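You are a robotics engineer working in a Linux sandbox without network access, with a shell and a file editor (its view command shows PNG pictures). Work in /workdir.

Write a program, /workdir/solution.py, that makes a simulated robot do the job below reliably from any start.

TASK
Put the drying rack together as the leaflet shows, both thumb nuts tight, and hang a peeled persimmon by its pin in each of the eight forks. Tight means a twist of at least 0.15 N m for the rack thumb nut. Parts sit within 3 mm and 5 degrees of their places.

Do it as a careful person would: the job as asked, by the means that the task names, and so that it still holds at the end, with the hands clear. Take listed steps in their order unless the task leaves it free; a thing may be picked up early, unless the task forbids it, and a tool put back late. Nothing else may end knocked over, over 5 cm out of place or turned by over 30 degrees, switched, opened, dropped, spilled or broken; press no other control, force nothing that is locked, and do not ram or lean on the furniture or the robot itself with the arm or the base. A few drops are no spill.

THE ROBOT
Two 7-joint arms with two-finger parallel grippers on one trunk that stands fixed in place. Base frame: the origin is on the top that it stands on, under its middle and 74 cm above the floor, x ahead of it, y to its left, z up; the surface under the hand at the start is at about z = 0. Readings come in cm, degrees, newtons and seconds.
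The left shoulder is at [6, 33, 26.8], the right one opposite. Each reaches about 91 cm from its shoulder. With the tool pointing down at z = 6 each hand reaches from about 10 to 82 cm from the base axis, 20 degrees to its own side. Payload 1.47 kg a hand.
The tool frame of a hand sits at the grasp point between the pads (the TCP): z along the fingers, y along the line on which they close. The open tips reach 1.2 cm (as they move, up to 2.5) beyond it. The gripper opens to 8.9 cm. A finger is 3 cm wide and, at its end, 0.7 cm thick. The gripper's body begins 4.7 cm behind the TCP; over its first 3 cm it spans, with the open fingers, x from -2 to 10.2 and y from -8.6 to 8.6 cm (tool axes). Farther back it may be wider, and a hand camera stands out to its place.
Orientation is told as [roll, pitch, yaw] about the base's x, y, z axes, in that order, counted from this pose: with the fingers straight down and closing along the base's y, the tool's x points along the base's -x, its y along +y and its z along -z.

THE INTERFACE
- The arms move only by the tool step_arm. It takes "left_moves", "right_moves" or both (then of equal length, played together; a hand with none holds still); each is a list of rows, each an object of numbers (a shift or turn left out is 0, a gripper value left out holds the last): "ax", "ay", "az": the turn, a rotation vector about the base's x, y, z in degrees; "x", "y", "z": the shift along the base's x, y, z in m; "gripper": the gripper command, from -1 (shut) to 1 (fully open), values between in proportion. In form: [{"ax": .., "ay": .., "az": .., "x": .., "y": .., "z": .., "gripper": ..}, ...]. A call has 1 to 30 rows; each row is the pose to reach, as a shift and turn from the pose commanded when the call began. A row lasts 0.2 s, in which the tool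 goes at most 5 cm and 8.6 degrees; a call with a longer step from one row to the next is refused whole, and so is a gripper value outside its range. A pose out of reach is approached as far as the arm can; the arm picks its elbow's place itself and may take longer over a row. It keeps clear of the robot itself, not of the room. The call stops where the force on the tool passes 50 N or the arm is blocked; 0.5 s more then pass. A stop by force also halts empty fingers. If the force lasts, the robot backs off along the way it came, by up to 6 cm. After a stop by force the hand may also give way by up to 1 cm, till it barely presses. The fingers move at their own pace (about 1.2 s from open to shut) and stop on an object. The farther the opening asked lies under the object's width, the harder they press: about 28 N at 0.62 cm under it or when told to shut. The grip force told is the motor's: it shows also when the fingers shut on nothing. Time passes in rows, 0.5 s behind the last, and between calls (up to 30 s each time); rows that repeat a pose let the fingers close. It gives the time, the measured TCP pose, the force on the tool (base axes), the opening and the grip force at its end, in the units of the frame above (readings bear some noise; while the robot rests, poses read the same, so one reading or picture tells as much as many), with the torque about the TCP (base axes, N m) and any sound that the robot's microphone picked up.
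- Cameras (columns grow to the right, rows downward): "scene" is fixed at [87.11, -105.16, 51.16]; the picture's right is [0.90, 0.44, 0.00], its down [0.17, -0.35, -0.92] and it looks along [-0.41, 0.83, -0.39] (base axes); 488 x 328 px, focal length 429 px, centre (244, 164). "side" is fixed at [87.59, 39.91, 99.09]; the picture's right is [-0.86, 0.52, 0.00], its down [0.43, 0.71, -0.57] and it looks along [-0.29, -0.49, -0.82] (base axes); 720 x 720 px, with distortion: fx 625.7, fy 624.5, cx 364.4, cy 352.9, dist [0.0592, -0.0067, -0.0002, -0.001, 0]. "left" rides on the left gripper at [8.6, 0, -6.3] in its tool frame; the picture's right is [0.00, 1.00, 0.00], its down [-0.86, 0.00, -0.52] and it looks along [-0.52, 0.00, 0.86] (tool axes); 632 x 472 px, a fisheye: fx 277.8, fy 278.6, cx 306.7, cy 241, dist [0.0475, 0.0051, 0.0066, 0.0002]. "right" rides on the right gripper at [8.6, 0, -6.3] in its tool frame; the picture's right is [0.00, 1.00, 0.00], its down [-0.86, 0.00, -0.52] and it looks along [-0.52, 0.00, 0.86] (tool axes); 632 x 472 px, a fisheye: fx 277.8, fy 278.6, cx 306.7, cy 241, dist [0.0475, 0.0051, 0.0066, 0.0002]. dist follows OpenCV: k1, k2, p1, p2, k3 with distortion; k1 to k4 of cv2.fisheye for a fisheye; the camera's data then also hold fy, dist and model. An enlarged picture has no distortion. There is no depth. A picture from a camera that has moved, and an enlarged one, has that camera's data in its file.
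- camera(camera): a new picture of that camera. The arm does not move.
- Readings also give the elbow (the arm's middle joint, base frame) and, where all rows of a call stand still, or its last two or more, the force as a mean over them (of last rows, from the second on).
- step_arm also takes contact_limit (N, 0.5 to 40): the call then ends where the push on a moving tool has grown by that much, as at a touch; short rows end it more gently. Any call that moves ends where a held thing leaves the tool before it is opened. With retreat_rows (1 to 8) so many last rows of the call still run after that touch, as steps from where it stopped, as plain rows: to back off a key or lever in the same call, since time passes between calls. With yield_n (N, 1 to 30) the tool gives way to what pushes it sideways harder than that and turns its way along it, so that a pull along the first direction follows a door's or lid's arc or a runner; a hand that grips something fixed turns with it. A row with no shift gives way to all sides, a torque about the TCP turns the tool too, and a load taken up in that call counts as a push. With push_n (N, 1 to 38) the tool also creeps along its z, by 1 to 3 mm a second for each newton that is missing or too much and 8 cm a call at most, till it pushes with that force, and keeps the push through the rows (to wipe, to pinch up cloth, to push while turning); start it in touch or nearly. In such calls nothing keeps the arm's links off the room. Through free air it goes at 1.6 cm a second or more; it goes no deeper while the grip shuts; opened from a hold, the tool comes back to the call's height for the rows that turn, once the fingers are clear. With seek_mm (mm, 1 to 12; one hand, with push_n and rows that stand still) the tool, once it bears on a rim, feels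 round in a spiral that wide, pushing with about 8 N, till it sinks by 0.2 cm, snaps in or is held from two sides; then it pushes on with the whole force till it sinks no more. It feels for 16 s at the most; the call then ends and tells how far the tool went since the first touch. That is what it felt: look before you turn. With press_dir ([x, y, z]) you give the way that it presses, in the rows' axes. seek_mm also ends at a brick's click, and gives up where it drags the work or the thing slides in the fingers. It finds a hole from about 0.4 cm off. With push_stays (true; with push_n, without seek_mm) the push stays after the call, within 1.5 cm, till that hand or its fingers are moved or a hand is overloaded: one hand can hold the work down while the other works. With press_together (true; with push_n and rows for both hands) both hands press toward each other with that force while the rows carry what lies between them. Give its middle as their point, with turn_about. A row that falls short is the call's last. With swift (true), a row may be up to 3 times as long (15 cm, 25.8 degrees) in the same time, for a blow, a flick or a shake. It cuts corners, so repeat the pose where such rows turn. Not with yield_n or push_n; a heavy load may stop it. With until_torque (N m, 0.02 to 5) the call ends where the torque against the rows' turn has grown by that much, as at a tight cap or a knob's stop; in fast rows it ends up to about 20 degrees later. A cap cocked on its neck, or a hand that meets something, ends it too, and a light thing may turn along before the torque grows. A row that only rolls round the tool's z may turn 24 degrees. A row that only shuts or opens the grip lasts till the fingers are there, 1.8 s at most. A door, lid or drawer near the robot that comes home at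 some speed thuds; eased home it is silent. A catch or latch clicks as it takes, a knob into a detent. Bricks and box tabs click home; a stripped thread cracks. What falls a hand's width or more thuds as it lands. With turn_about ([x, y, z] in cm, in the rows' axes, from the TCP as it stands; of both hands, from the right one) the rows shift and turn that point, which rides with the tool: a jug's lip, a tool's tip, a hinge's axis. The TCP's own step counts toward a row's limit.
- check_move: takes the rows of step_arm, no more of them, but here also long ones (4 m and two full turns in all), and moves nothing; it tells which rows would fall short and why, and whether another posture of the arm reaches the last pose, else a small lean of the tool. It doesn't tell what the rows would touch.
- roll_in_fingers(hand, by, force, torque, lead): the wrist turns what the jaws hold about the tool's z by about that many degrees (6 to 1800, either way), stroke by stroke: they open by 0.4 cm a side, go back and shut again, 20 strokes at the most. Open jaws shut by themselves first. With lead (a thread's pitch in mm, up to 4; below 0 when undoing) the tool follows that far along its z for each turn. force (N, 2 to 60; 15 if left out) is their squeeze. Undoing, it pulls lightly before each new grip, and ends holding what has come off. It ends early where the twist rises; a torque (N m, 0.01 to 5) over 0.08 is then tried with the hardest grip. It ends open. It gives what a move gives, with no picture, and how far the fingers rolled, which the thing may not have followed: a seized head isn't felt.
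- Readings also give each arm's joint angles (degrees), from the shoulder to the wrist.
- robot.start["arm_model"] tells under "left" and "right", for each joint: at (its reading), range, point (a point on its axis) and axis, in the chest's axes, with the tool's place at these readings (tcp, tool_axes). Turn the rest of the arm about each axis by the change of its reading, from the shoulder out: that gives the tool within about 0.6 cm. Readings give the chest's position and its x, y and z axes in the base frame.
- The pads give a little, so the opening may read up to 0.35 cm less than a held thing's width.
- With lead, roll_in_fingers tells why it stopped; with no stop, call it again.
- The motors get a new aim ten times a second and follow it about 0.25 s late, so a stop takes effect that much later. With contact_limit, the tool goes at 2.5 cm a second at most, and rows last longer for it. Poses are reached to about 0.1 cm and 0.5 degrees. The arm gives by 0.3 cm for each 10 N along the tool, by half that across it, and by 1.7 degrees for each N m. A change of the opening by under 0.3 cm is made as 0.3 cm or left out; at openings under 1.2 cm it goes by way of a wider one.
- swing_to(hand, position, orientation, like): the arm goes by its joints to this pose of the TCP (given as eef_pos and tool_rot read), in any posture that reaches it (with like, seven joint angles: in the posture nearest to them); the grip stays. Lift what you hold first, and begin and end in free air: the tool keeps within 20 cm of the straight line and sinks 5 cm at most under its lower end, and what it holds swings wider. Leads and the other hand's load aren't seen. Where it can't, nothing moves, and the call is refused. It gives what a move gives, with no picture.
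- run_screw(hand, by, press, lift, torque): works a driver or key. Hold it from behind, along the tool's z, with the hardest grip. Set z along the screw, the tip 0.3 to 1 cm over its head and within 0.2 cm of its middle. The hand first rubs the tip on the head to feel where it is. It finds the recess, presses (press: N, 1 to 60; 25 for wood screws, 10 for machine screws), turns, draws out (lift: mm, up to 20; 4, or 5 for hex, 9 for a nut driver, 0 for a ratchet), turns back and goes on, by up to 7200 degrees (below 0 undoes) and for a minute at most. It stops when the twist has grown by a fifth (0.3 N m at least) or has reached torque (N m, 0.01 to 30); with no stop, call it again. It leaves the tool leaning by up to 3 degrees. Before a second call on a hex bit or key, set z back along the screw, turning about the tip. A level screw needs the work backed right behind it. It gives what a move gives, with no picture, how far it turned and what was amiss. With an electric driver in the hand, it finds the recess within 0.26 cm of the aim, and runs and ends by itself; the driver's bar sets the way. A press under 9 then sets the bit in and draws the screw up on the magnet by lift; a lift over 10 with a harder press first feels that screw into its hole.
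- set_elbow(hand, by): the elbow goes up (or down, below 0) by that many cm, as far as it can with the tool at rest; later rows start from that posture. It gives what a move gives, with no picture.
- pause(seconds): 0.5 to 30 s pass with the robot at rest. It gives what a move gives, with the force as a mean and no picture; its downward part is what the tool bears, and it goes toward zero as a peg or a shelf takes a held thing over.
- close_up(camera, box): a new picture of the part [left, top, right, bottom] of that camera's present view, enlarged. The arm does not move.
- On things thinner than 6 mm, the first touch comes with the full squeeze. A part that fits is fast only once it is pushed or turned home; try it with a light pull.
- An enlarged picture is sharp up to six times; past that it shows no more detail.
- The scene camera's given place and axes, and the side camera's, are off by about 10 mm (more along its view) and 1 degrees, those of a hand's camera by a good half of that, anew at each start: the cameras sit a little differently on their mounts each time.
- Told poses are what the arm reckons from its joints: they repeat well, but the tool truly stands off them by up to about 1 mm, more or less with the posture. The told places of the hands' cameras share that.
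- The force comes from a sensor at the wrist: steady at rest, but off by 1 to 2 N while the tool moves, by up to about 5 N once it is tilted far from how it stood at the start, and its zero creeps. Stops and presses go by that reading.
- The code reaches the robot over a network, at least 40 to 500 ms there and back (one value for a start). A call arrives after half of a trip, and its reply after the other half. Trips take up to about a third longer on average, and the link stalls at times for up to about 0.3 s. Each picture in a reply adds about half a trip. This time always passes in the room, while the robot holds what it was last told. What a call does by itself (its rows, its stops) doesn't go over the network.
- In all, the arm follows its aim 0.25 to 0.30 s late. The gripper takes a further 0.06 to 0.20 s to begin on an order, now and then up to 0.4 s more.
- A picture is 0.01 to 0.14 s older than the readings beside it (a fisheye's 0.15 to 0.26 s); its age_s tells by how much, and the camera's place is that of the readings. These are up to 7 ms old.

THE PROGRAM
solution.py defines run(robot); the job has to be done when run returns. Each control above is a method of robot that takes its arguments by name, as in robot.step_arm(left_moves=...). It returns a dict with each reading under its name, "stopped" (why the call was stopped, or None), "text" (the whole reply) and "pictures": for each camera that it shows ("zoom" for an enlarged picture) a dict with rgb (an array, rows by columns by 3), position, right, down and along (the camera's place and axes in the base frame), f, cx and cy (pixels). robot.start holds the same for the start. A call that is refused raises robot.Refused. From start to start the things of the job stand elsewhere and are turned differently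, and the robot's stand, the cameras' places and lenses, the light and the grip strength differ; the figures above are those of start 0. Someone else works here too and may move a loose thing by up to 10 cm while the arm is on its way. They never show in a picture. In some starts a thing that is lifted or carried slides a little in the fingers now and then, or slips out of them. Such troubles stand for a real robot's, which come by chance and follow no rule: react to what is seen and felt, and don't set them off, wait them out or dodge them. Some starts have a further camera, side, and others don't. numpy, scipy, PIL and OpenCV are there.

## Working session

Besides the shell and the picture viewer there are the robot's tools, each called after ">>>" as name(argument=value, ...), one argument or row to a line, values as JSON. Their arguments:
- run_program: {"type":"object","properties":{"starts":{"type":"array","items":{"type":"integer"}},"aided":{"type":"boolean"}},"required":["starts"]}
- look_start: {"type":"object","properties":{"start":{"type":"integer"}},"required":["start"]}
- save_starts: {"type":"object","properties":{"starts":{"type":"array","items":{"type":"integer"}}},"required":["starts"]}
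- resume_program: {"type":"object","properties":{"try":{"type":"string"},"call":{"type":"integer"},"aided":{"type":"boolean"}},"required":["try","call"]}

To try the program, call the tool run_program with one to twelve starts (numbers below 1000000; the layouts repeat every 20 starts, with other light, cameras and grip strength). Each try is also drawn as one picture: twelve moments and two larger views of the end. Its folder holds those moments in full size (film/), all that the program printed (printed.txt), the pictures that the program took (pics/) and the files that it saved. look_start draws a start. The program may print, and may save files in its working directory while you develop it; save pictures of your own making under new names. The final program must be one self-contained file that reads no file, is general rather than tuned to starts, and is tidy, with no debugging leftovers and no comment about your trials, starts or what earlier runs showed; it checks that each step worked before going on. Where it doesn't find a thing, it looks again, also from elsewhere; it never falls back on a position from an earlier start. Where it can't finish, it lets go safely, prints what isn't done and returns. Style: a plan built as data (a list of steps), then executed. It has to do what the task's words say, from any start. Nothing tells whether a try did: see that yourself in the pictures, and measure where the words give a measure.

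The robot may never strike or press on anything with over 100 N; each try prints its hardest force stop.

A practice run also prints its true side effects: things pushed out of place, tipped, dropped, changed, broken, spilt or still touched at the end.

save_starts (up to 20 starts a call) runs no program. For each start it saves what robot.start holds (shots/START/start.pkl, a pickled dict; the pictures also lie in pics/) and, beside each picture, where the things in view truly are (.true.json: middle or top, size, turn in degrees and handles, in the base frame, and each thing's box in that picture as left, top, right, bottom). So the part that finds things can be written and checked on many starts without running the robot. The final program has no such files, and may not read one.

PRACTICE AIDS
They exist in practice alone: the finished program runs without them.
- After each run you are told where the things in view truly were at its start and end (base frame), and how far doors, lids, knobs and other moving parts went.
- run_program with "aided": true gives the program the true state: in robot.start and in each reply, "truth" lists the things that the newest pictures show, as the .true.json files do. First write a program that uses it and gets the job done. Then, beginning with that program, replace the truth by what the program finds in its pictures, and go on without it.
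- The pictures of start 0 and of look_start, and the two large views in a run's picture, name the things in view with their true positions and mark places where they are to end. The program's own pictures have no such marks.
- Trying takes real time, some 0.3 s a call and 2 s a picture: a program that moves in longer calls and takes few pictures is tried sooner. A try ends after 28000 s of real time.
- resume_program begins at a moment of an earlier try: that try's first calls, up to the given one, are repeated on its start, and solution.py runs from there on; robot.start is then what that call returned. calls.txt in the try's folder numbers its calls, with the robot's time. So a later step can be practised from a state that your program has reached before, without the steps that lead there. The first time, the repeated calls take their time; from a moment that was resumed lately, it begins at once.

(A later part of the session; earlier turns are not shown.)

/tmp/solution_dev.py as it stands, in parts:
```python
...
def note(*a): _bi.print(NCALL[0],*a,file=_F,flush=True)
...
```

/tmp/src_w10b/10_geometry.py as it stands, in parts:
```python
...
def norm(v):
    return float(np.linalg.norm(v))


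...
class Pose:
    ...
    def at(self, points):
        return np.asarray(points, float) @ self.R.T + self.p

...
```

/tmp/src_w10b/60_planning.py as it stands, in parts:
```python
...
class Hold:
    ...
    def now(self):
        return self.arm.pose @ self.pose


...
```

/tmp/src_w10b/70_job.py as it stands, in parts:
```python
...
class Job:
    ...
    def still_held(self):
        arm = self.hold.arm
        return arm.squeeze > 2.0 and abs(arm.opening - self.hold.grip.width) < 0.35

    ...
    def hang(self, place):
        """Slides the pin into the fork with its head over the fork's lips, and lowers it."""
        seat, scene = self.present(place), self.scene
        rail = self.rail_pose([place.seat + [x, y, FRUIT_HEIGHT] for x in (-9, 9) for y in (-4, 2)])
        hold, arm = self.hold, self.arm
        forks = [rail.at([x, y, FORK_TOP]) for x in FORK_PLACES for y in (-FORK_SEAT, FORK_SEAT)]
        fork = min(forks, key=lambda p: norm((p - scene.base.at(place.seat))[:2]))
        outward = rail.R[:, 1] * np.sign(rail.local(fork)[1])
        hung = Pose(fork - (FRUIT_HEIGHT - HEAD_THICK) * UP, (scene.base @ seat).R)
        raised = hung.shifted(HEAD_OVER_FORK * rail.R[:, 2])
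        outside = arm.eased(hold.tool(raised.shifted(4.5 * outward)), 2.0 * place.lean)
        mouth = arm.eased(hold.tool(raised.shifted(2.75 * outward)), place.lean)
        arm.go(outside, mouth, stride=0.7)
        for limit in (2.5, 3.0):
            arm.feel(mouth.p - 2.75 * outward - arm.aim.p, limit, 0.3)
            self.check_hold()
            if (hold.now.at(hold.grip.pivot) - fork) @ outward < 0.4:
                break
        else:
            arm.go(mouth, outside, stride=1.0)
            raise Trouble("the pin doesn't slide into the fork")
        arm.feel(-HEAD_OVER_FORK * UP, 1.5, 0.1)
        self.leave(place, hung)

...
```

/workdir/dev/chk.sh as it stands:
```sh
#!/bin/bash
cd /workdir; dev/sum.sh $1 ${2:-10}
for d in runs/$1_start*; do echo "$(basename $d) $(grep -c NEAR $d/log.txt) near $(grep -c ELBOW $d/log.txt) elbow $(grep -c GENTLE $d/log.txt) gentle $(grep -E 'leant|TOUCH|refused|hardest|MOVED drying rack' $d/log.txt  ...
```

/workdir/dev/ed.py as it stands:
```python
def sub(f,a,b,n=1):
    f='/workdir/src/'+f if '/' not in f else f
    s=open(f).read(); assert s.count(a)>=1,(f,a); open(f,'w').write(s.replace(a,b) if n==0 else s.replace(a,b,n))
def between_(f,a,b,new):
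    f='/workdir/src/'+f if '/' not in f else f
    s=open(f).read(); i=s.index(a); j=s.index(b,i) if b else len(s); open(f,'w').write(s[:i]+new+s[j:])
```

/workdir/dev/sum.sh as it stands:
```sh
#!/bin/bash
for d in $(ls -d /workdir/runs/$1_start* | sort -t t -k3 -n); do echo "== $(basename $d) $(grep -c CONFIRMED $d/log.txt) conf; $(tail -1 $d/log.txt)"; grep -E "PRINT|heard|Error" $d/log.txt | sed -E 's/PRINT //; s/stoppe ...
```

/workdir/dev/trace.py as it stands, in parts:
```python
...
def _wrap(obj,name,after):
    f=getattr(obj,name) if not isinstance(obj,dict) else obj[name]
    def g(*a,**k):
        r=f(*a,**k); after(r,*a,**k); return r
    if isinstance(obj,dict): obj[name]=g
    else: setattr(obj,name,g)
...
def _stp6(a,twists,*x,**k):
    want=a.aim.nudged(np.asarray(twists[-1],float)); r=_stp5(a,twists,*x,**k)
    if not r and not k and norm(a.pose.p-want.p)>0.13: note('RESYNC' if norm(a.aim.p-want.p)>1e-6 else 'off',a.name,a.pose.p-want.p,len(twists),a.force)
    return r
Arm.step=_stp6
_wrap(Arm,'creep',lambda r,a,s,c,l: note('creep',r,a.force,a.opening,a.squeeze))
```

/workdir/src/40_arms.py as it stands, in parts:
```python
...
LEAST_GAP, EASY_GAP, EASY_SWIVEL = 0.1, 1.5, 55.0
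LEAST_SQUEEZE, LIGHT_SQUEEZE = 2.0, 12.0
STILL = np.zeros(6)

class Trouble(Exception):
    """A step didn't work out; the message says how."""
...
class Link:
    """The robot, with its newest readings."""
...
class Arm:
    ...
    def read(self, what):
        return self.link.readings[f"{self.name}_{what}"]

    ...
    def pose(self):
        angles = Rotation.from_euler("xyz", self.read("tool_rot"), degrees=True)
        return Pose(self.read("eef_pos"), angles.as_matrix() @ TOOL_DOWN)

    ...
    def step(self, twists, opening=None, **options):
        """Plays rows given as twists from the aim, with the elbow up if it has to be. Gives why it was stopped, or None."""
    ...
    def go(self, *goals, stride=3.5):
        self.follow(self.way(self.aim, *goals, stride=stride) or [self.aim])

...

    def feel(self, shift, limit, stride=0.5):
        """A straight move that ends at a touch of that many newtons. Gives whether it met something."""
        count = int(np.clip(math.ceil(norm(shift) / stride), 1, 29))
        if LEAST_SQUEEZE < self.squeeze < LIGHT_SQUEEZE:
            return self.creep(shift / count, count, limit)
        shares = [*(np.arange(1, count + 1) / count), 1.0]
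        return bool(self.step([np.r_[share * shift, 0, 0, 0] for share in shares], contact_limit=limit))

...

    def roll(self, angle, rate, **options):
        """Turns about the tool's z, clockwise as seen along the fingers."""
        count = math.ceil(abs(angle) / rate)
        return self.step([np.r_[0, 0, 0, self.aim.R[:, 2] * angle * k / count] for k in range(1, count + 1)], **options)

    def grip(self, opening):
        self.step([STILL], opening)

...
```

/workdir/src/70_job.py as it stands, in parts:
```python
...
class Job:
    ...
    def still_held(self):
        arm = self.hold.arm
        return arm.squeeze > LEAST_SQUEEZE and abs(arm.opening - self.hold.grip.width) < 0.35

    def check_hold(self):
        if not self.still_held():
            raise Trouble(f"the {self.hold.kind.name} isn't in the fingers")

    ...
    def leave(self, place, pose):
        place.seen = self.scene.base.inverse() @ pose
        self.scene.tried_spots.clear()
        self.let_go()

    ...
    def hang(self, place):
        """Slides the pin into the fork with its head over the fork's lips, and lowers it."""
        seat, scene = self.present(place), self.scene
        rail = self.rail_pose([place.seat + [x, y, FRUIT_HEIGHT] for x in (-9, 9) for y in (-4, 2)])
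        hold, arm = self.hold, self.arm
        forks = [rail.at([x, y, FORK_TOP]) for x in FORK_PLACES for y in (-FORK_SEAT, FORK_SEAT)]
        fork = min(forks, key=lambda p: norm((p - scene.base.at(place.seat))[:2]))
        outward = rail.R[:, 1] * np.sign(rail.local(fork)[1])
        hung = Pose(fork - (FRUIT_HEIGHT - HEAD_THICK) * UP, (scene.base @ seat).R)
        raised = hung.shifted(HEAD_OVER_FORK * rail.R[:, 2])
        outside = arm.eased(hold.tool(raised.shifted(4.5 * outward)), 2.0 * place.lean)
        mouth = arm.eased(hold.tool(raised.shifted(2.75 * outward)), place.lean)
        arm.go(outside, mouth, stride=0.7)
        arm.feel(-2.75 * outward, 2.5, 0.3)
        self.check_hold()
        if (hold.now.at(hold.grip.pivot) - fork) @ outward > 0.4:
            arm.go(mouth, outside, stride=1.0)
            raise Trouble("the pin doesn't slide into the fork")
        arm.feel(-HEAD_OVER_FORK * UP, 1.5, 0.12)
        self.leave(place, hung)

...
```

```bash
cd /workdir; cat > /tmp/e.py <<'E'
exec(open('/workdir/dev/ed.py').read())
between_('40_arms.py','    def feel(self, shift','    def roll(self, angle','''    def feel(self, shift, limit, stride=0.5):
        """A straight move that ends at a touch of that many newtons. Gives why it was stopped, or None."""
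        count = int(np.clip(math.ceil(norm(shift) / stride), 1, 29))
        shares = [*(np.arange(1, count + 1) / count), 1.0]
        return self.step([np.r_[share * shift, 0, 0, 0] for share in shares], contact_limit=limit)

''')
sub('40_arms.py','LEAST_SQUEEZE, LIGHT_SQUEEZE = 2.0, 12.0\n','')
sub('70_job.py','arm.squeeze > LEAST_SQUEEZE and','arm.squeeze > 2.0 and')
between_('70_job.py','        arm.feel(-2.75 * outward, 2.5, 0.3)','        self.leave(place, hung)','''        for limit in (2.5, 3.0):
            arm.feel(mouth.p - 2.75 * outward - arm.aim.p, limit, 0.3)
            self.check_hold()
            if (hold.now.at(hold.grip.pivot) - fork) @ outward < 0.4:
                break
        else:
            arm.go(mouth, outside, stride=1.0)
            raise Trouble("the pin doesn't slide into the fork")
''')
sub('70_job.py','''"""Slides the pin into the fork with its head over the fork's lips, and lowers it."""''','''"""Slides the pin into the fork and lets it down by opening: fingers that touch the fork would squeeze harder."""''')
E
python3 /tmp/e.py; python3 - <<'E'
s=open('/workdir/dev/trace.py').read()
i=s.index("_wrap(Arm,'creep'"); s=s[:i]
s=s.replace("norm(a.pose.p-want.p)>0.13","norm(a.pose.p-want.p)>0.17")
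s+='''_c3=Link.call
def _sq(self,control,**a):
    r=_c3(self,control,**a)
    for k in ('left','right'):
        if (1.0<self.readings[k+'_opening']<1.8 or 4.4<self.readings[k+'_opening']<5.4) and self.readings[k+'_gripper_force']>10: note('SQUEEZE',k,self.readings[k+'_opening'],self.readings[k+'_gripper_force'],self.readings[k+'_eef_pos'])
    return r
Link.call=_sq
'''
open('/workdir/dev/trace.py','w').write(s)
E
dev/mk.sh dev/trace.py; dev/chk.sh 055 20 | cut -c1-200
```

```text
== 055_start2047 23 conf; 697 real 1041 cpu 63
472  the persimmon at fork 4: the right hand was stopped: the held thing left the tool 
== 055_start2048 23 conf; 1279 real 1802 cpu 292
201  the thumb nut at the first stud: the right hand was stopped: the held thing left the tool 
368  the thumb nut at the first stud: the left hand was stopped: the held thing left the tool x2
937  the persimmon at fork 1: the persimmon has moved 
== 055_start2050 23 conf; 733 real 1030 cpu 83
135  the thumb nut at the first stud: the thumb nut has moved 
391  the persimmon at fork 1: the right hand was stopped: the held thing left the tool 
== 055_start2052 23 conf; 683 real 984 cpu 61
== 055_start2053 23 conf; 670 real 972 cpu 53
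== 055_start2054 23 conf; 711 real 1027 cpu 69
140  the thumb nut at the first stud: the thumb nut has moved 
== 055_start2055 23 conf; 672 real 1036 cpu 60
487  the persimmon at fork 5: the persimmon has moved 
== 055_start2056 23 conf; 689 real 1065 cpu 59
055_start2047 0 near 3 elbow 0 gentle 
055_start2048 0 near 11 elbow 4 gentle 
055_start2050 0 near 6 elbow 0 gentle 
055_start2052 0 near 1 elbow 0 gentle 
055_start2053 0 near 3 elbow 0 gentle 
055_start2054 0 near 2 elbow 0 gentle 
055_start2055 0 near 5 elbow 1 gentle 
055_start2056 0 near 3 elbow 0 gentle 
```

>>> run_program(
  starts=[2047,2052,2057,2058,2059,2060,2061,2062],
  aided=true,
)

```text
start 2047: the program ran to its end; ended at 1358 s after 629 calls; force stops 0; side effects: none; picture: runs/056_start2047/film.png
truly, at the start (base frame, cm): drying rack base middle [51.0, -5.5, 2.4], turned -174.0 degrees; rack post middle [42.0, -43.2, 7.1], turned 93.0 degrees; rack post middle [41.5, -34.2, 7.1], turned 93.0 degrees; fork rail middle [54.4, 28.2, 2.3], turned 1.0 degrees; peeled persimmon middle [63.2, -45.8, 3.8], turned 93.0 degrees; peeled persimmon middle [62.7, -37.6, 3.8], turned 130.0 degrees; peeled persimmon middle [62.3, -29.4, 3.8], turned 167.0 degrees; peeled persimmon middle [54.2, -46.3, 3.8], turned -156.0 degrees; peeled persimmon middle [53.8, -38.1, 3.8], turned -119.0 degrees; peeled persimmon middle [53.3, -29.9, 3.8], turned -82.0 degrees; peeled persimmon middle [61.2, 15.0, 3.8], turned 85.0 degrees; peeled persimmon middle [52.8, 10.3, 3.8], turned -19.0 degrees; rack thumb nut middle [47.5, 16.7, 1.5], turned 20.0 degrees; rack thumb nut middle [40.1, 9.2, 1.5], turned -154.0 degrees; fork rail tray middle [51.8, 20.5, 0.8], turned 89.0 degrees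; drying rack leaflet middle [23.5, -1.6, 13.3], turned 93.0 degrees
truly, at the end (base frame, cm): drying rack base middle [51.1, -5.4, 2.4], turned -174.0 degrees; rack post middle [59.0, -4.6, 8.6], turned 93.0 degrees; rack post middle [43.1, -6.2, 8.6], turned 94.0 degrees; fork rail middle [51.1, -5.3, 13.3], turned 6.0 degrees; peeled persimmon middle [46.7, -1.2, 10.0], turned 14.0 degrees; peeled persimmon middle [55.4, -9.4, 10.0], turned -124.0 degrees; peeled persimmon middle [63.5, -8.6, 10.0], turned -91.0 degrees; peeled persimmon middle [39.6, -11.0, 10.0], turned -39.0 degrees; peeled persimmon middle [38.7, -1.9, 10.0], turned 148.0 degrees; peeled persimmon middle [47.6, -10.2, 10.0], turned 4.0 degrees; peeled persimmon middle [62.6, 0.4, 10.0], turned 21.0 degrees; peeled persimmon middle [54.6, -0.4, 10.0], turned 121.0 degrees; rack thumb nut middle [59.0, -4.6, 15.0], turned -51.0 degrees; rack thumb nut middle [43.1, -6.2, 15.0], turned 177.0 degrees; patchwork cloth middle [32.0, 48.3, 2.4], its own corners [[31.7, 49.5, 0.6], [35.0, 59.9, 0.6], [29.1, 44.7, 3.1], [35.2, 43.0, 1.4]], 15% lying open; flat bamboo basket middle [34.5, 49.5, 1.8], turned 90.0 degrees

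start 2052: the program ran to its end; ended at 1107 s after 571 calls; force stops 0; side effects: none; picture: runs/056_start2052/film.png
truly, at the start (base frame, cm): drying rack base middle [52.0, -10.7, 2.4], turned 156.0 degrees; rack post middle [40.7, -42.9, 7.1], turned 91.0 degrees; rack post middle [40.6, -33.9, 7.1], turned 91.0 degrees; fork rail middle [52.5, 27.0, 2.3], turned -180.0 degrees; peeled persimmon middle [61.7, -46.4, 3.8], turned 91.0 degrees; peeled persimmon middle [63.9, -38.8, 3.8], turned 126.0 degrees; peeled persimmon middle [61.6, -30.0, 3.8], turned 165.0 degrees; peeled persimmon middle [46.4, -46.4, 3.8], turned 84.0 degrees; peeled persimmon middle [52.7, -38.3, 3.8], turned -121.0 degrees; peeled persimmon middle [52.6, -30.1, 3.8], turned -84.0 degrees; peeled persimmon middle [63.0, 15.0, 3.8], turned -48.0 degrees; peeled persimmon middle [54.5, 15.0, 3.8], turned -11.0 degrees; rack thumb nut middle [47.0, 12.2, 1.5], turned 159.0 degrees; rack thumb nut middle [36.4, 7.1, 1.0], turned -6.0 degrees; drying rack leaflet middle [24.0, -8.0, 13.3], turned 90.0 degrees; fork rail tray middle [52.5, 22.0, 0.8], turned 90.0 degrees
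truly, at the end (base frame, cm): drying rack base middle [52.0, -10.7, 2.4], turned 156.0 degrees; rack post middle [59.2, -14.0, 8.6], turned 63.0 degrees; rack post middle [44.7, -7.4, 8.6], turned 153.0 degrees; fork rail middle [52.0, -10.8, 13.3], turned 156.0 degrees; peeled persimmon middle [61.0, -19.9, 10.0], turned 164.0 degrees; peeled persimmon middle [64.8, -11.6, 10.0], turned 21.0 degrees; peeled persimmon middle [57.5, -8.2, 10.0], turned -145.0 degrees; peeled persimmon middle [39.2, -10.0, 10.0], turned 158.0 degrees; peeled persimmon middle [46.6, -13.3, 10.0], turned -55.0 degrees; peeled persimmon middle [53.8, -16.6, 10.0], turned -32.0 degrees; peeled persimmon middle [50.3, -5.0, 10.0], turned -141.0 degrees; peeled persimmon middle [43.0, -1.8, 10.0], turned -97.0 degrees; rack thumb nut middle [59.2, -14.0, 15.0], turned 54.0 degrees; rack thumb nut middle [44.7, -7.4, 15.0], turned 18.0 degrees; patchwork cloth middle [32.0, 48.3, 2.4], its own corners [[31.7, 49.5, 0.6], [35.0, 59.9, 0.6], [29.1, 44.7, 3.1], [35.2, 43.0, 1.4]], 15% lying open; flat bamboo basket middle [34.5, 49.5, 1.8], turned 90.0 degrees

start 2057: the program ran to its end; ended at 1352 s after 643 calls; force stops 0; side effects: none; picture: runs/056_start2057/film.png
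truly, at the start (base frame, cm): drying rack base middle [52.6, -19.2, 2.4], turned -4.0 degrees; rack post middle [41.9, -51.8, 7.1], turned 88.0 degrees; rack post middle [42.3, -42.8, 7.1], turned 88.0 degrees; fork rail middle [51.8, 17.8, 2.3], turned -179.0 degrees; peeled persimmon middle [62.7, -56.4, 3.8], turned 88.0 degrees; peeled persimmon middle [63.1, -48.2, 3.8], turned 125.0 degrees; peeled persimmon middle [63.4, -40.0, 3.8], turned 162.0 degrees; peeled persimmon middle [47.5, -56.1, 3.8], turned 83.0 degrees; peeled persimmon middle [54.1, -47.8, 3.8], turned -124.0 degrees; peeled persimmon middle [54.4, -39.6, 3.8], turned -87.0 degrees; peeled persimmon middle [62.4, 5.9, 3.8], turned -47.0 degrees; peeled persimmon middle [53.9, 5.8, 3.8], turned -10.0 degrees; rack thumb nut middle [46.3, 7.9, 1.5], turned 162.0 degrees; rack thumb nut middle [40.8, -3.6, 1.3], turned -177.0 degrees; drying rack leaflet middle [24.0, -18.0, 13.3], turned 90.0 degrees; fork rail tray middle [51.8, 12.8, 0.8], turned 91.0 degrees
truly, at the end (base frame, cm): drying rack base middle [52.6, -19.1, 2.4], turned -4.0 degrees; rack post middle [60.5, -19.7, 8.6], turned 84.0 degrees; rack post middle [44.6, -18.6, 8.6], turned 83.0 degrees; fork rail middle [52.6, -19.2, 13.3], turned 176.0 degrees; peeled persimmon middle [57.0, -15.0, 10.0], turned 12.0 degrees; peeled persimmon middle [65.0, -15.6, 10.0], turned 54.0 degrees; peeled persimmon middle [64.3, -24.5, 10.0], turned -108.0 degrees; peeled persimmon middle [40.4, -22.8, 10.0], turned -145.0 degrees; peeled persimmon middle [48.5, -23.4, 10.0], turned -32.0 degrees; peeled persimmon middle [56.4, -23.9, 10.0], turned 6.0 degrees; peeled persimmon middle [49.0, -14.4, 10.0], turned -125.0 degrees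; peeled persimmon middle [41.1, -13.9, 10.0], turned -150.0 degrees; rack thumb nut middle [44.6, -18.6, 15.0], turned 29.0 degrees; rack thumb nut middle [60.5, -19.7, 15.0], turned 78.0 degrees; patchwork cloth middle [32.0, 38.3, 2.4], its own corners [[31.7, 39.5, 0.6], [35.0, 49.9, 0.6], [29.1, 34.7, 3.1], [35.2, 33.0, 1.4]], 15% lying open; flat bamboo basket middle [34.5, 39.5, 1.8], turned 90.0 degrees

start 2058: the program ran to its end; ended at 1158 s after 552 calls; force stops 0; side effects: none; picture: runs/056_start2058/film.png
truly, at the start (base frame, cm): drying rack base middle [53.8, -6.1, 2.4], turned 21.0 degrees; rack post middle [41.8, -42.2, 7.1], turned 88.0 degrees; rack post middle [42.2, -33.2, 7.1], turned 88.0 degrees; fork rail middle [58.5, 27.1, 2.3], turned 177.0 degrees; peeled persimmon middle [62.7, -46.7, 3.8], turned 88.0 degrees; peeled persimmon middle [64.5, -39.0, 3.8], turned 63.0 degrees; peeled persimmon middle [63.3, -30.3, 3.8], turned 162.0 degrees; peeled persimmon middle [53.7, -46.4, 3.8], turned -161.0 degrees; peeled persimmon middle [54.0, -38.2, 3.8], turned -124.0 degrees; peeled persimmon middle [54.3, -30.0, 3.8], turned -87.0 degrees; peeled persimmon middle [63.0, 15.2, 3.8], turned -49.0 degrees; peeled persimmon middle [54.5, 15.3, 3.8], turned -12.0 degrees; rack thumb nut middle [45.7, 14.8, 1.5], turned -38.0 degrees; rack thumb nut middle [38.8, 14.6, 1.5], turned 110.0 degrees; drying rack leaflet middle [23.3, -8.9, 13.3], turned 92.0 degrees; fork rail tray middle [52.6, 22.3, 0.8], turned 89.0 degrees
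truly, at the end (base frame, cm): drying rack base middle [53.8, -6.1, 2.4], turned 21.0 degrees; rack post middle [61.2, -3.3, 8.6], turned 109.0 degrees; rack post middle [46.3, -8.9, 8.6], turned 108.0 degrees; fork rail middle [53.8, -6.2, 13.3], turned -159.0 degrees; peeled persimmon middle [51.7, -11.8, 10.0], turned -147.0 degrees; peeled persimmon middle [66.6, -6.1, 10.0], turned 171.0 degrees; peeled persimmon middle [59.2, -9.0, 10.0], turned -85.0 degrees; peeled persimmon middle [41.0, -6.3, 10.1], turned 134.0 degrees; peeled persimmon middle [44.2, -14.5, 10.0], turned -12.0 degrees; peeled persimmon middle [48.6, -3.3, 10.1], turned -166.0 degrees; peeled persimmon middle [63.6, 2.3, 10.1], turned -106.0 degrees; peeled persimmon middle [56.0, -0.6, 10.1], turned -61.0 degrees; rack thumb nut middle [61.2, -3.3, 15.0], turned -79.0 degrees; rack thumb nut middle [46.3, -8.9, 15.0], turned 56.0 degrees; patchwork cloth middle [32.0, 48.3, 2.4], its own corners [[31.7, 49.5, 0.6], [35.0, 59.9, 0.6], [29.1, 44.7, 3.1], [35.2, 43.0, 1.4]], 15% lying open; flat bamboo basket middle [34.5, 49.5, 1.8], turned 90.0 degrees

start 2059: the program ran to its end; ended at 1046 s after 553 calls; force stops 0; side effects: none; picture: runs/056_start2059/film.png
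truly, at the start (base frame, cm): drying rack base middle [55.5, -8.3, 2.4], turned -80.0 degrees; rack post middle [43.2, -43.6, 7.1], turned 92.0 degrees; rack post middle [42.8, -34.6, 7.1], turned 92.0 degrees; fork rail middle [52.9, 27.5, 2.3], turned -178.0 degrees; peeled persimmon middle [64.3, -46.5, 3.8], turned 92.0 degrees; peeled persimmon middle [64.0, -38.3, 3.8], turned 129.0 degrees; peeled persimmon middle [63.7, -30.1, 3.8], turned 166.0 degrees; peeled persimmon middle [55.3, -46.8, 3.8], turned -157.0 degrees; peeled persimmon middle [55.0, -38.6, 3.8], turned -120.0 degrees; peeled persimmon middle [54.7, -30.4, 3.8], turned -83.0 degrees; peeled persimmon middle [63.7, 15.8, 3.8], turned -46.0 degrees; peeled persimmon middle [55.2, 15.6, 3.8], turned -9.0 degrees; rack thumb nut middle [48.2, 11.7, 1.5], turned 120.0 degrees; rack thumb nut middle [34.1, 22.0, 1.0], turned 118.0 degrees; drying rack leaflet middle [24.3, -11.7, 13.3], turned 90.0 degrees; persimmon tray middle [54.0, -38.7, 1.3], turned 92.0 degrees
truly, at the end (base frame, cm): drying rack base middle [55.6, -8.2, 2.4], turned -80.0 degrees; rack post middle [56.9, -16.1, 8.6], turned 97.0 degrees; rack post middle [54.2, -0.3, 8.6], turned 97.0 degrees; fork rail middle [55.6, -8.3, 13.3], turned 100.0 degrees; peeled persimmon middle [62.2, -19.3, 10.0], turned 111.0 degrees; peeled persimmon middle [60.7, -11.4, 10.0], turned 145.0 degrees; peeled persimmon middle [59.4, -3.5, 10.0], turned 175.0 degrees; peeled persimmon middle [53.3, -21.0, 10.0], turned -132.0 degrees; peeled persimmon middle [51.9, -13.1, 10.0], turned -95.0 degrees; peeled persimmon middle [50.4, -5.2, 10.0], turned -35.0 degrees; peeled persimmon middle [57.9, 4.3, 10.0], turned -26.0 degrees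; peeled persimmon middle [49.0, 2.7, 10.0], turned 34.0 degrees; rack thumb nut middle [54.2, -0.3, 15.0], turned 44.0 degrees; rack thumb nut middle [56.9, -16.1, 15.0], turned 90.0 degrees; patchwork cloth middle [32.0, 48.3, 2.4], its own corners [[31.7, 49.5, 0.6], [35.0, 59.9, 0.6], [29.1, 44.7, 3.1], [35.2, 43.0, 1.4]], 15% lying open; flat bamboo basket middle [34.5, 49.5, 1.8], turned 90.0 degrees

start 2060: the program ran to its end; ended at 1001 s after 544 calls; force stops 0; side effects: none; picture: runs/056_start2060/film.png
truly, at the start (base frame, cm): drying rack base middle [49.8, -7.7, 2.4], turned 82.0 degrees; rack post middle [41.5, -42.5, 7.1], turned 90.0 degrees; rack post middle [41.5, -33.5, 7.1], turned 90.0 degrees; fork rail middle [58.3, 27.8, 2.3], turned -5.0 degrees; peeled persimmon middle [62.5, -46.2, 3.8], turned 90.0 degrees; peeled persimmon middle [62.5, -38.0, 3.8], turned 127.0 degrees; peeled persimmon middle [62.5, -29.8, 3.8], turned 164.0 degrees; peeled persimmon middle [53.5, -46.2, 3.8], turned -159.0 degrees; peeled persimmon middle [53.5, -38.0, 3.8], turned -122.0 degrees; peeled persimmon middle [53.5, -29.8, 3.8], turned -85.0 degrees; peeled persimmon middle [63.8, 16.4, 3.8], turned -89.0 degrees; peeled persimmon middle [54.9, 15.0, 3.8], turned -10.0 degrees; rack thumb nut middle [47.3, 17.4, 1.5], turned 8.0 degrees; rack thumb nut middle [42.1, 10.9, 1.5], turned -29.0 degrees; fork rail tray middle [52.8, 22.0, 0.8], turned 91.0 degrees; drying rack leaflet middle [23.7, 2.9, 13.3], turned 89.0 degrees
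truly, at the end (base frame, cm): drying rack base middle [49.8, -7.7, 2.4], turned 82.0 degrees; rack post middle [48.7, -15.6, 8.6], turned 80.0 degrees; rack post middle [50.9, 0.2, 8.6], turned 79.0 degrees; fork rail middle [49.7, -7.7, 13.3], turned -98.0 degrees; peeled persimmon middle [52.6, -20.1, 10.0], turned 96.0 degrees; peeled persimmon middle [53.7, -12.3, 10.0], turned 119.0 degrees; peeled persimmon middle [54.9, -4.3, 10.0], turned 145.0 degrees; peeled persimmon middle [43.6, -19.0, 10.0], turned -158.0 degrees; peeled persimmon middle [44.7, -11.0, 10.0], turned -113.0 degrees; peeled persimmon middle [45.8, -3.1, 10.0], turned -113.0 degrees; peeled persimmon middle [55.9, 3.5, 10.0], turned -82.0 degrees; peeled persimmon middle [46.8, 4.8, 10.0], turned 7.0 degrees; rack thumb nut middle [50.9, 0.2, 15.0], turned -18.0 degrees; rack thumb nut middle [48.7, -15.6, 15.0], turned -107.0 degrees; patchwork cloth middle [32.1, 48.3, 2.4], its own corners [[31.8, 49.5, 0.6], [35.0, 59.9, 0.6], [29.1, 44.6, 3.1], [35.2, 43.0, 1.4]], 15% lying open; flat bamboo basket middle [34.5, 49.5, 1.8], turned 90.0 degrees

start 2061: the program ran to its end; ended at 1817 s after 770 calls; force stops 0; side effects: none; picture: runs/056_start2061/film.png
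truly, at the start (base frame, cm): drying rack base middle [48.2, -6.8, 2.4], turned 90.0 degrees; rack post middle [43.0, -40.5, 7.1], turned 85.0 degrees; rack post middle [43.7, -31.6, 7.1], turned 85.0 degrees; fork rail middle [52.5, 27.0, 2.3], turned -180.0 degrees; peeled persimmon middle [63.6, -46.0, 3.8], turned 85.0 degrees; peeled persimmon middle [64.3, -37.8, 3.8], turned 122.0 degrees; peeled persimmon middle [67.4, -29.3, 3.8], turned -146.0 degrees; peeled persimmon middle [54.6, -45.2, 3.8], turned -164.0 degrees; peeled persimmon middle [55.3, -37.1, 3.8], turned -127.0 degrees; peeled persimmon middle [56.0, -28.9, 3.8], turned -90.0 degrees; peeled persimmon middle [63.0, 15.0, 3.8], turned -48.0 degrees; peeled persimmon middle [54.5, 15.0, 3.8], turned -11.0 degrees; rack thumb nut middle [48.5, 15.0, 1.5], turned 86.0 degrees; rack thumb nut middle [38.4, 14.0, 1.5], turned 63.0 degrees; fork rail tray middle [52.5, 22.0, 0.8], turned 90.0 degrees; drying rack leaflet middle [24.0, -8.4, 13.3], turned 90.0 degrees
truly, at the end (base frame, cm): drying rack base middle [48.2, -6.7, 2.4], turned 90.0 degrees; rack post middle [48.2, -14.7, 8.6], turned 90.0 degrees; rack post middle [48.1, 1.3, 8.6], turned 87.0 degrees; fork rail middle [48.1, -6.7, 13.3], turned 91.0 degrees; peeled persimmon middle [52.8, -18.7, 10.0], turned 94.0 degrees; peeled persimmon middle [52.8, -10.7, 10.0], turned 119.0 degrees; peeled persimmon middle [52.6, -2.7, 10.0], turned -159.0 degrees; peeled persimmon middle [43.6, -18.8, 10.0], turned -165.0 degrees; peeled persimmon middle [43.6, -10.6, 10.0], turned -104.0 degrees; peeled persimmon middle [43.6, -2.9, 10.0], turned -104.0 degrees; peeled persimmon middle [52.6, 5.3, 10.0], turned -18.0 degrees; peeled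 persimmon middle [43.4, 5.2, 10.0], turned -5.0 degrees; rack thumb nut middle [48.2, -14.7, 15.0], turned 40.0 degrees; rack thumb nut middle [48.1, 1.3, 15.0], turned -52.0 degrees; patchwork cloth middle [32.0, 48.3, 2.4], its own corners [[31.7, 49.5, 0.6], [35.0, 59.9, 0.6], [29.1, 44.7, 3.1], [35.2, 43.0, 1.4]], 15% lying open; flat bamboo basket middle [34.5, 49.5, 1.8], turned 90.0 degrees

start 2062: the program ran to its end; ended at 1152 s after 568 calls; force stops 0; side effects: none; picture: runs/056_start2062/film.png
truly, at the start (base frame, cm): drying rack base middle [51.8, -4.5, 2.4], turned 176.0 degrees; rack post middle [41.5, -42.5, 7.1], turned 90.0 degrees; rack post middle [41.5, -33.5, 7.1], turned 90.0 degrees; fork rail middle [52.0, 27.4, 2.3], turned -179.0 degrees; peeled persimmon middle [62.5, -46.2, 3.8], turned 90.0 degrees; peeled persimmon middle [62.5, -38.0, 3.8], turned 127.0 degrees; peeled persimmon middle [66.8, -21.9, 3.3], turned 14.0 degrees; peeled persimmon middle [53.5, -46.2, 3.8], turned -159.0 degrees; peeled persimmon middle [53.5, -38.0, 3.8], turned -122.0 degrees; peeled persimmon middle [53.5, -29.8, 3.8], turned -85.0 degrees; peeled persimmon middle [62.7, 15.5, 3.8], turned -47.0 degrees; peeled persimmon middle [54.2, 15.4, 3.8], turned -10.0 degrees; rack thumb nut middle [47.7, 14.1, 1.5], turned -91.0 degrees; rack thumb nut middle [39.6, 12.3, 1.5], turned -151.0 degrees; drying rack leaflet middle [24.2, -6.5, 13.3], turned 92.0 degrees; persimmon tray middle [52.5, -38.0, 1.3], turned 90.0 degrees
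truly, at the end (base frame, cm): drying rack base middle [51.8, -4.4, 2.4], turned 176.0 degrees; rack post middle [59.7, -5.0, 8.6], turned 84.0 degrees; rack post middle [43.8, -3.9, 8.6], turned 83.0 degrees; fork rail middle [51.8, -4.5, 13.3], turned 177.0 degrees; peeled persimmon middle [55.5, -9.2, 10.0], turned -168.0 degrees; peeled persimmon middle [56.0, -0.2, 10.0], turned 40.0 degrees; peeled persimmon middle [63.5, -9.8, 10.0], turned 98.0 degrees; peeled persimmon middle [39.5, -8.3, 10.0], turned -54.0 degrees; peeled persimmon middle [47.4, -8.8, 10.0], turned -18.0 degrees; peeled persimmon middle [40.0, 0.8, 10.0], turned -10.0 degrees; peeled persimmon middle [64.0, -0.6, 10.0], turned -114.0 degrees; peeled persimmon middle [47.9, 0.3, 10.0], turned -74.0 degrees; rack thumb nut middle [59.7, -5.0, 15.0], turned -101.0 degrees; rack thumb nut middle [43.8, -3.9, 15.0], turned 120.0 degrees; patchwork cloth middle [32.0, 48.3, 2.4], its own corners [[31.7, 49.5, 0.6], [35.0, 59.9, 0.6], [29.1, 44.7, 3.1], [35.2, 43.0, 1.4]], 15% lying open; flat bamboo basket middle [34.5, 49.5, 1.8], turned 90.0 degrees
```

```bash
cd /workdir; dev/chk.sh 056 20 | cut -c1-200; grep SQUEEZE runs/056*/log.txt | head; grep -v "RESYNC\| off \|check_move\|locate\|recognise" runs/055_start2048/log.txt | sed -n '/^19[0-9] /,/^7[0-9][0-9] /p' | cut -c1-190 | head -90
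```

```text
== 056_start2047 23 conf; 629 real 1028 cpu 74
504  the persimmon at fork 7: the left hand was stopped: the held thing left the tool 
== 056_start2052 23 conf; 571 real 894 cpu 54
== 056_start2057 23 conf; 643 real 1040 cpu 75
== 056_start2058 23 conf; 552 real 870 cpu 45
== 056_start2059 23 conf; 553 real 835 cpu 50
== 056_start2060 23 conf; 544 real 786 cpu 46
== 056_start2061 23 conf; 770 real 1229 cpu 109
142  the thumb nut at the first stud: the right hand was stopped: the held thing left the tool 
413  the thumb nut at the second stud: the thumb nut has moved 
443  the thumb nut at the second stud: the left hand was stopped: the held thing left the tool 
== 056_start2062 23 conf; 568 real 884 cpu 47
056_start2047 0 near 4 elbow 1 gentle 
056_start2052 0 near 2 elbow 0 gentle 
056_start2057 0 near 2 elbow 1 gentle 
056_start2058 0 near 1 elbow 0 gentle 
056_start2059 0 near 1 elbow 1 gentle 
056_start2060 0 near 2 elbow 1 gentle 
056_start2061 0 near 6 elbow 2 gentle 
056_start2062 0 near 5 elbow 0 gentle 
190    [set_elbow] right hand out of reach, approached as far as the arm can: row 1
190 ELBOW right 4.4->4.9 [44.02 -9.46 27.92] [-16. -17.  45. 123.   8.  62.  24.]
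192    [set_elbow] right hand out of reach, approached as far as the arm can: row 1
192 ELBOW right 4.9->4.9 [44.2  -0.36 26.13] [-16.  -2.  59. 115.  -7.  58.  44.]
195 settled thumb nut [47.27 15.59  1.89] y-90.2 t90.1 sup [0.67]
199 took thumb nut open 4.6 r [45.53, 15.61, 5.6] [0.2, 15.5, 179.8] F [-0.4, 0.6, 0.4] T [-0.1, -0.04, -0.03] o 2.6 g 22.9 q [22, 45, 40, 95, -54, 51, 88]
201    [step_arm] stopped in row 8 (right hand): the held thing left the tool; the commanded pose is now the measured one
201 SLIP [[42.97, 45.99, 34.99], [45.17, 16.98, 11.95]]
201 TROUBLE the right hand was stopped: stopped in row 8 (right hand): the held thing left the tool; the commanded pose is now the measured one
201 PRINT the thumb nut at the first stud: the right hand was stopped: stopped in row 8 (right hand): the held thing left the tool; the commanded pose is now the measured one
205    [set_elbow] right hand out of reach, approached as far as the arm can: row 1
205 ELBOW right 4.5->7.6 [44.27 16.68 15.82] [ 38.  28.  20.  97. -22.  48.  47.]
209 MOVED rack thumb nut [41.7 32.7  1.5] yaw 13.0 tilt 180 16.7
220 loose pers [ 53.7 -38.5   2.8] t0 0.72/0.78 | pers [ 63.6 -31.4   2.8] t0 0.71/0.77 | pers [ 61.6 -47.7   2.8] t0 0.73/0.73 | pers [ 54.7 -30.3   2.8] t0 0.67/0.78 | pers [ 49.8 -46.7   
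230 INSPECTED l thumb nut [41.7 32.8  1.2] t180 sup [0.65, 0.7, 0.68] true [41.7, 32.7, 1.5] t180
232 ODD l w2.6 lean 60 pitch 120 cost 11.6 tips [-0.2   0.2   0.39] open 4.6
235    [set_elbow] left hand out of reach, approached as far as the arm can: row 1
235 ELBOW left 13.0->13.0 [41.06 29.65 22.97] [-20. -19.  48. 138. -33.  72. 128.]
237    [set_elbow] left hand out of reach, approached as far as the arm can: row 1
237 ELBOW left 12.4->12.4 [40.91 28.86 22.98] [-22.  -9.  59. 136. -45.  84. 134.]
239 GENTLE left 8 10.2s
240 settled thumb nut [41.67 32.77  2.41] y-144.2 t179.9 sup [0.64, 0.7, 0.69, 0.72]
244 took thumb nut open 4.6 l [41.39, 30.94, 5.32] [0.4, 59.8, -99.1] F [0.2, 0.5, -0.2] T [-0.06, 0.02, 0.04] o 2.6 g 22.5 q [-14, 30, 49, 136, -70, 88, 166]
246    [set_elbow] left hand out of reach, approached as far as the arm can: row 1
246 ELBOW left 5.9->6.0 [41.39 31.01  5.23] [  4.  24.  30. 136. -64.  80. 163.]
249 in hand thumb nut change [-0.02 -0.06  0.   -0.02  2.08 -0.03] o 2.6 g 22.5
251    [step_arm] stopped in row 9 (left hand): the force on the tool (touch)
253 ASIDE [44.5 20.   1.8] t90
257 MOVED rack thumb nut [44.8 20.1  1.8] yaw -59.0 tilt 90 2.5
264 INSPECTED l thumb nut [44.5 20.   1.8] t90 sup [0.58, 0.66, 0.67] true [44.8, 20.1, 1.8] t90
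280 ODD l w2.6 lean 0 pitch 90 cost 7.1 tips [-0.57  0.57  1.25] open 4.6
285 settled thumb nut [45.57 20.58  1.81] y121.1 t90.0 sup [0.58, 0.66, 0.67, 0.65]
289 took thumb nut open 4.6 l [44.42, 19.95, 5.47] [0.3, 0.2, -149.0] F [0.2, 0.4, 0.3] T [-0.08, 0.02, 0.01] o 2.6 g 23.0 q [-22, 8, 40, 142, -10, 31, 57]
292 in hand thumb nut change [-0.01 -0.05 -0.01 -0.12  0.33 -0.1 ] o 2.6 g 23.1
294    [step_arm] stopped in row 9 (left hand): the force on the tool (touch)
296 ASIDE [41.5 24.5  1.8] t90
299 MOVED rack thumb nut [41.7 24.4  1.8] yaw -90.0 tilt 90 2.5
305    [set_elbow] left hand out of reach, approached as far as the arm can: row 1
305 ELBOW left 13.0->13.3 [41.69 24.62 15.83] [ -9. -16.  22. 144.   8.  50. 114.]
307 INSPECTED l thumb nut [41.4 24.5  1.8] t90 sup [0.61, 0.67, 0.62] true [41.7, 24.4, 1.8] t90
319 ODD r w2.6 lean 0 pitch 90 cost 7.2 tips [-0.57  0.57  1.25] open 4.6
323 settled thumb nut [42.66 24.43  1.86] y89.5 t90.1 sup [0.66]
327 took thumb nut open 4.6 r [41.38, 24.48, 5.51] [0.1, -0.1, 179.5] F [0.1, 0.5, 0.1] T [-0.09, 0.05, 0.0] o 2.6 g 23.2 q [49, 53, 15, 67, -13, 61, 65]
330 in hand thumb nut change [ 0.02 -0.02  0.01 -0.03  0.14 -0.03] o 2.6 g 22.9
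332    [step_arm] stopped in row 9 (right hand): the force on the tool (touch)
334 ASIDE [46.  15.5  1.8] t90
345 INSPECTED l thumb nut [46.  15.5  1.8] t90 sup [0.57, 0.68, 0.66] true [46.2, 15.6, 1.8] t90
359 ODD l w2.6 lean 0 pitch 90 cost 7.1 tips [-0.57  0.57  1.25] open 4.6
362 settled thumb nut [46.99 16.14  1.82] y120.5 t90.2 sup [0.57, 0.68, 0.66, 0.68]
366 took thumb nut open 4.6 l [45.88, 15.48, 5.51] [0.1, 0.2, -149.3] F [0.2, 0.2, 0.5] T [-0.04, 0.03, 0.01] o 2.6 g 22.4 q [11, 11, 13, 136, -5, 33, 58]
368    [step_arm] stopped in row 11 (left hand): the held thing left the tool; the commanded pose is now the measured one
368 SLIP [[49.5, 20.02, 11.95], [42.93, -46.01, 34.99]]
368 TROUBLE the left hand was stopped: stopped in row 11 (left hand): the held thing left the tool; the commanded pose is now the measured one
368 PRINT the thumb nut at the first stud: the left hand was stopped: stopped in row 11 (left hand): the held thing left the tool; the commanded pose is now the measured one
385 loose pers [ 54.7 -30.4   2.8] t0 0.69/0.72 | pers [54.6 15.1  2.6] t0 0.70/0.70 | pers [63.1 15.1  2.5] t0 0.67/0.68 | pers [ 53.8 -38.5   2.7] t1 0.78/0.57 | pers [ 63.8 -31.4   2.7] t
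397 INSPECTED l thumb nut [41.8 24.4  1.2] t180 sup [0.64, 0.68, 0.68] true [41.8, 24.4, 1.5] t180
407 ODD l w2.6 lean 0 pitch 180 cost 14.5 tips [-0.    0.    1.55] open 4.6
411 settled thumb nut [41.8  24.4   2.41] y-48.0 t179.9 sup [0.64, 0.68, 0.68, 0.68]
415 took thumb nut open 4.6 l [41.83, 24.36, 5.32] [0.0, 0.1, 177.1] F [0.3, 0.1, 0.5] T [-0.03, 0.04, 0.01] o 2.6 g 23.0 q [3, 1, 10, 150, 0, 29, 11]
418 in hand thumb nut change [ 0.02 -0.03 -0.03 -0.1  -0.15 -0.03] o 2.6 g 23.1
420    [step_arm] stopped in row 9 (left hand): the force on the tool (touch)
422 ASIDE [52.  23.   1.2] t180
425 MOVED rack thumb nut [52.  23.   1.5] yaw -98.0 tilt 180 2.4
432 INSPECTED l thumb nut [52.  23.   1.2] t180 sup [0.61, 0.67, 0.67] true [52.0, 23.0, 1.5] t180
442 ODD l w2.6 lean 0 pitch 180 cost 14.5 tips [0.   0.   1.55] open 4.6
446 settled thumb nut [52.02 23.05  2.41] y-29.4 t179.8 sup [0.61, 0.67, 0.67, 0.68]
450 took thumb nut open 4.6 l [52.07, 23.07, 5.35] [0.3, 0.1, 150.4] F [0.2, 0.2, 0.4] T [-0.05, 0.04, 0.0] o 2.6 g 23.0 q [5, 16, 7, 128, -3, 36, -15]
453 in hand thumb nut change [ 0.03 -0.01 -0.02 -0.03 -0.04 -0.02] o 2.6 g 23.2
455    [step_arm] stopped in row 9 (left hand): the force on the tool (touch)
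457 ASIDE [43.  12.5  1.2] t180
460 MOVED rack thumb nut [43.  12.5  1.5] yaw -158.0 tilt 180 2.4
467 INSPECTED l thumb nut [43.  12.5  1.2] t178 sup [0.62, 0.69, 0.67] true [43.0, 12.5, 1.5] t180
471 ODD r w2.6 lean 2 pitch 179 cost 15.1 tips [-0.   -0.01  1.55] open 4.6
475 settled thumb nut [42.96 12.46  2.44] y-179.9 t179.8 sup [0.65]
479 took thumb nut open 4.6 r [43.0, 12.51, 5.45] [-0.1, -0.9, -89.6] F [0.1, 0.2, 0.4] T [-0.03, 0.05, -0.01] o 2.6 g 22.6 q [37, 36, 17, 98, -14, 49, -31]
483 in hand thumb nut change [ 0.03  0.04 -0.02  0.1  -0.22  0.01] o 2.6 g 23.1
485    [step_arm] stopped in row 9 (right hand): the force on the tool (touch)
487 ASIDE [ 44.5 -20.5   0.7] t180
489 GENTLE right 7 7.8s
497 INSPECTED r thumb nut [ 44.6 -20.4   0.7] t180 sup [0.58, 0.63, 0.67] true [44.6, -20.4, 1.0] t180
500 ODD l w2.6 lean 0 pitch 180 cost 14.6 tips [ 0.   -0.    1.55] open 4.6
504 settled thumb nut [ 44.51 -20.45   1.98] y90.7 t179.9 sup [0.63]
508 took thumb nut open 4.6 l [44.51, -20.45, 4.96] [0.4, -0.2, 91.0] F [0.1, 0.0, 0.7] T [-0.02, 0.01, 0.0] o 2.6 g 22.9 q [40, 51, 22, 74, -19, 59, -25]
512 in hand thumb nut change [-0.02 -0.06 -0.02 -0.13 -0.14 -0.04] o 2.6 g 22.7
514    [step_arm] stopped in row 9 (left hand): the force on the tool (touch)
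516 ASIDE [64.   5.   0.7] t180
518 GENTLE left 7 7.8s
520 MOVED rack thumb nut [64.   4.9  1. ] yaw 157.0 tilt 180 2.4
526 INSPECTED l thumb nut [64.   4.9  0.7] t180 sup [0.56, 0.61, 0.65] true [64.0, 4.9, 1.0] t180
528 ODD l w2.6 lean 0 pitch 180 cost 14.7 tips [ 0.   -0.    1.55] open 4.6
```

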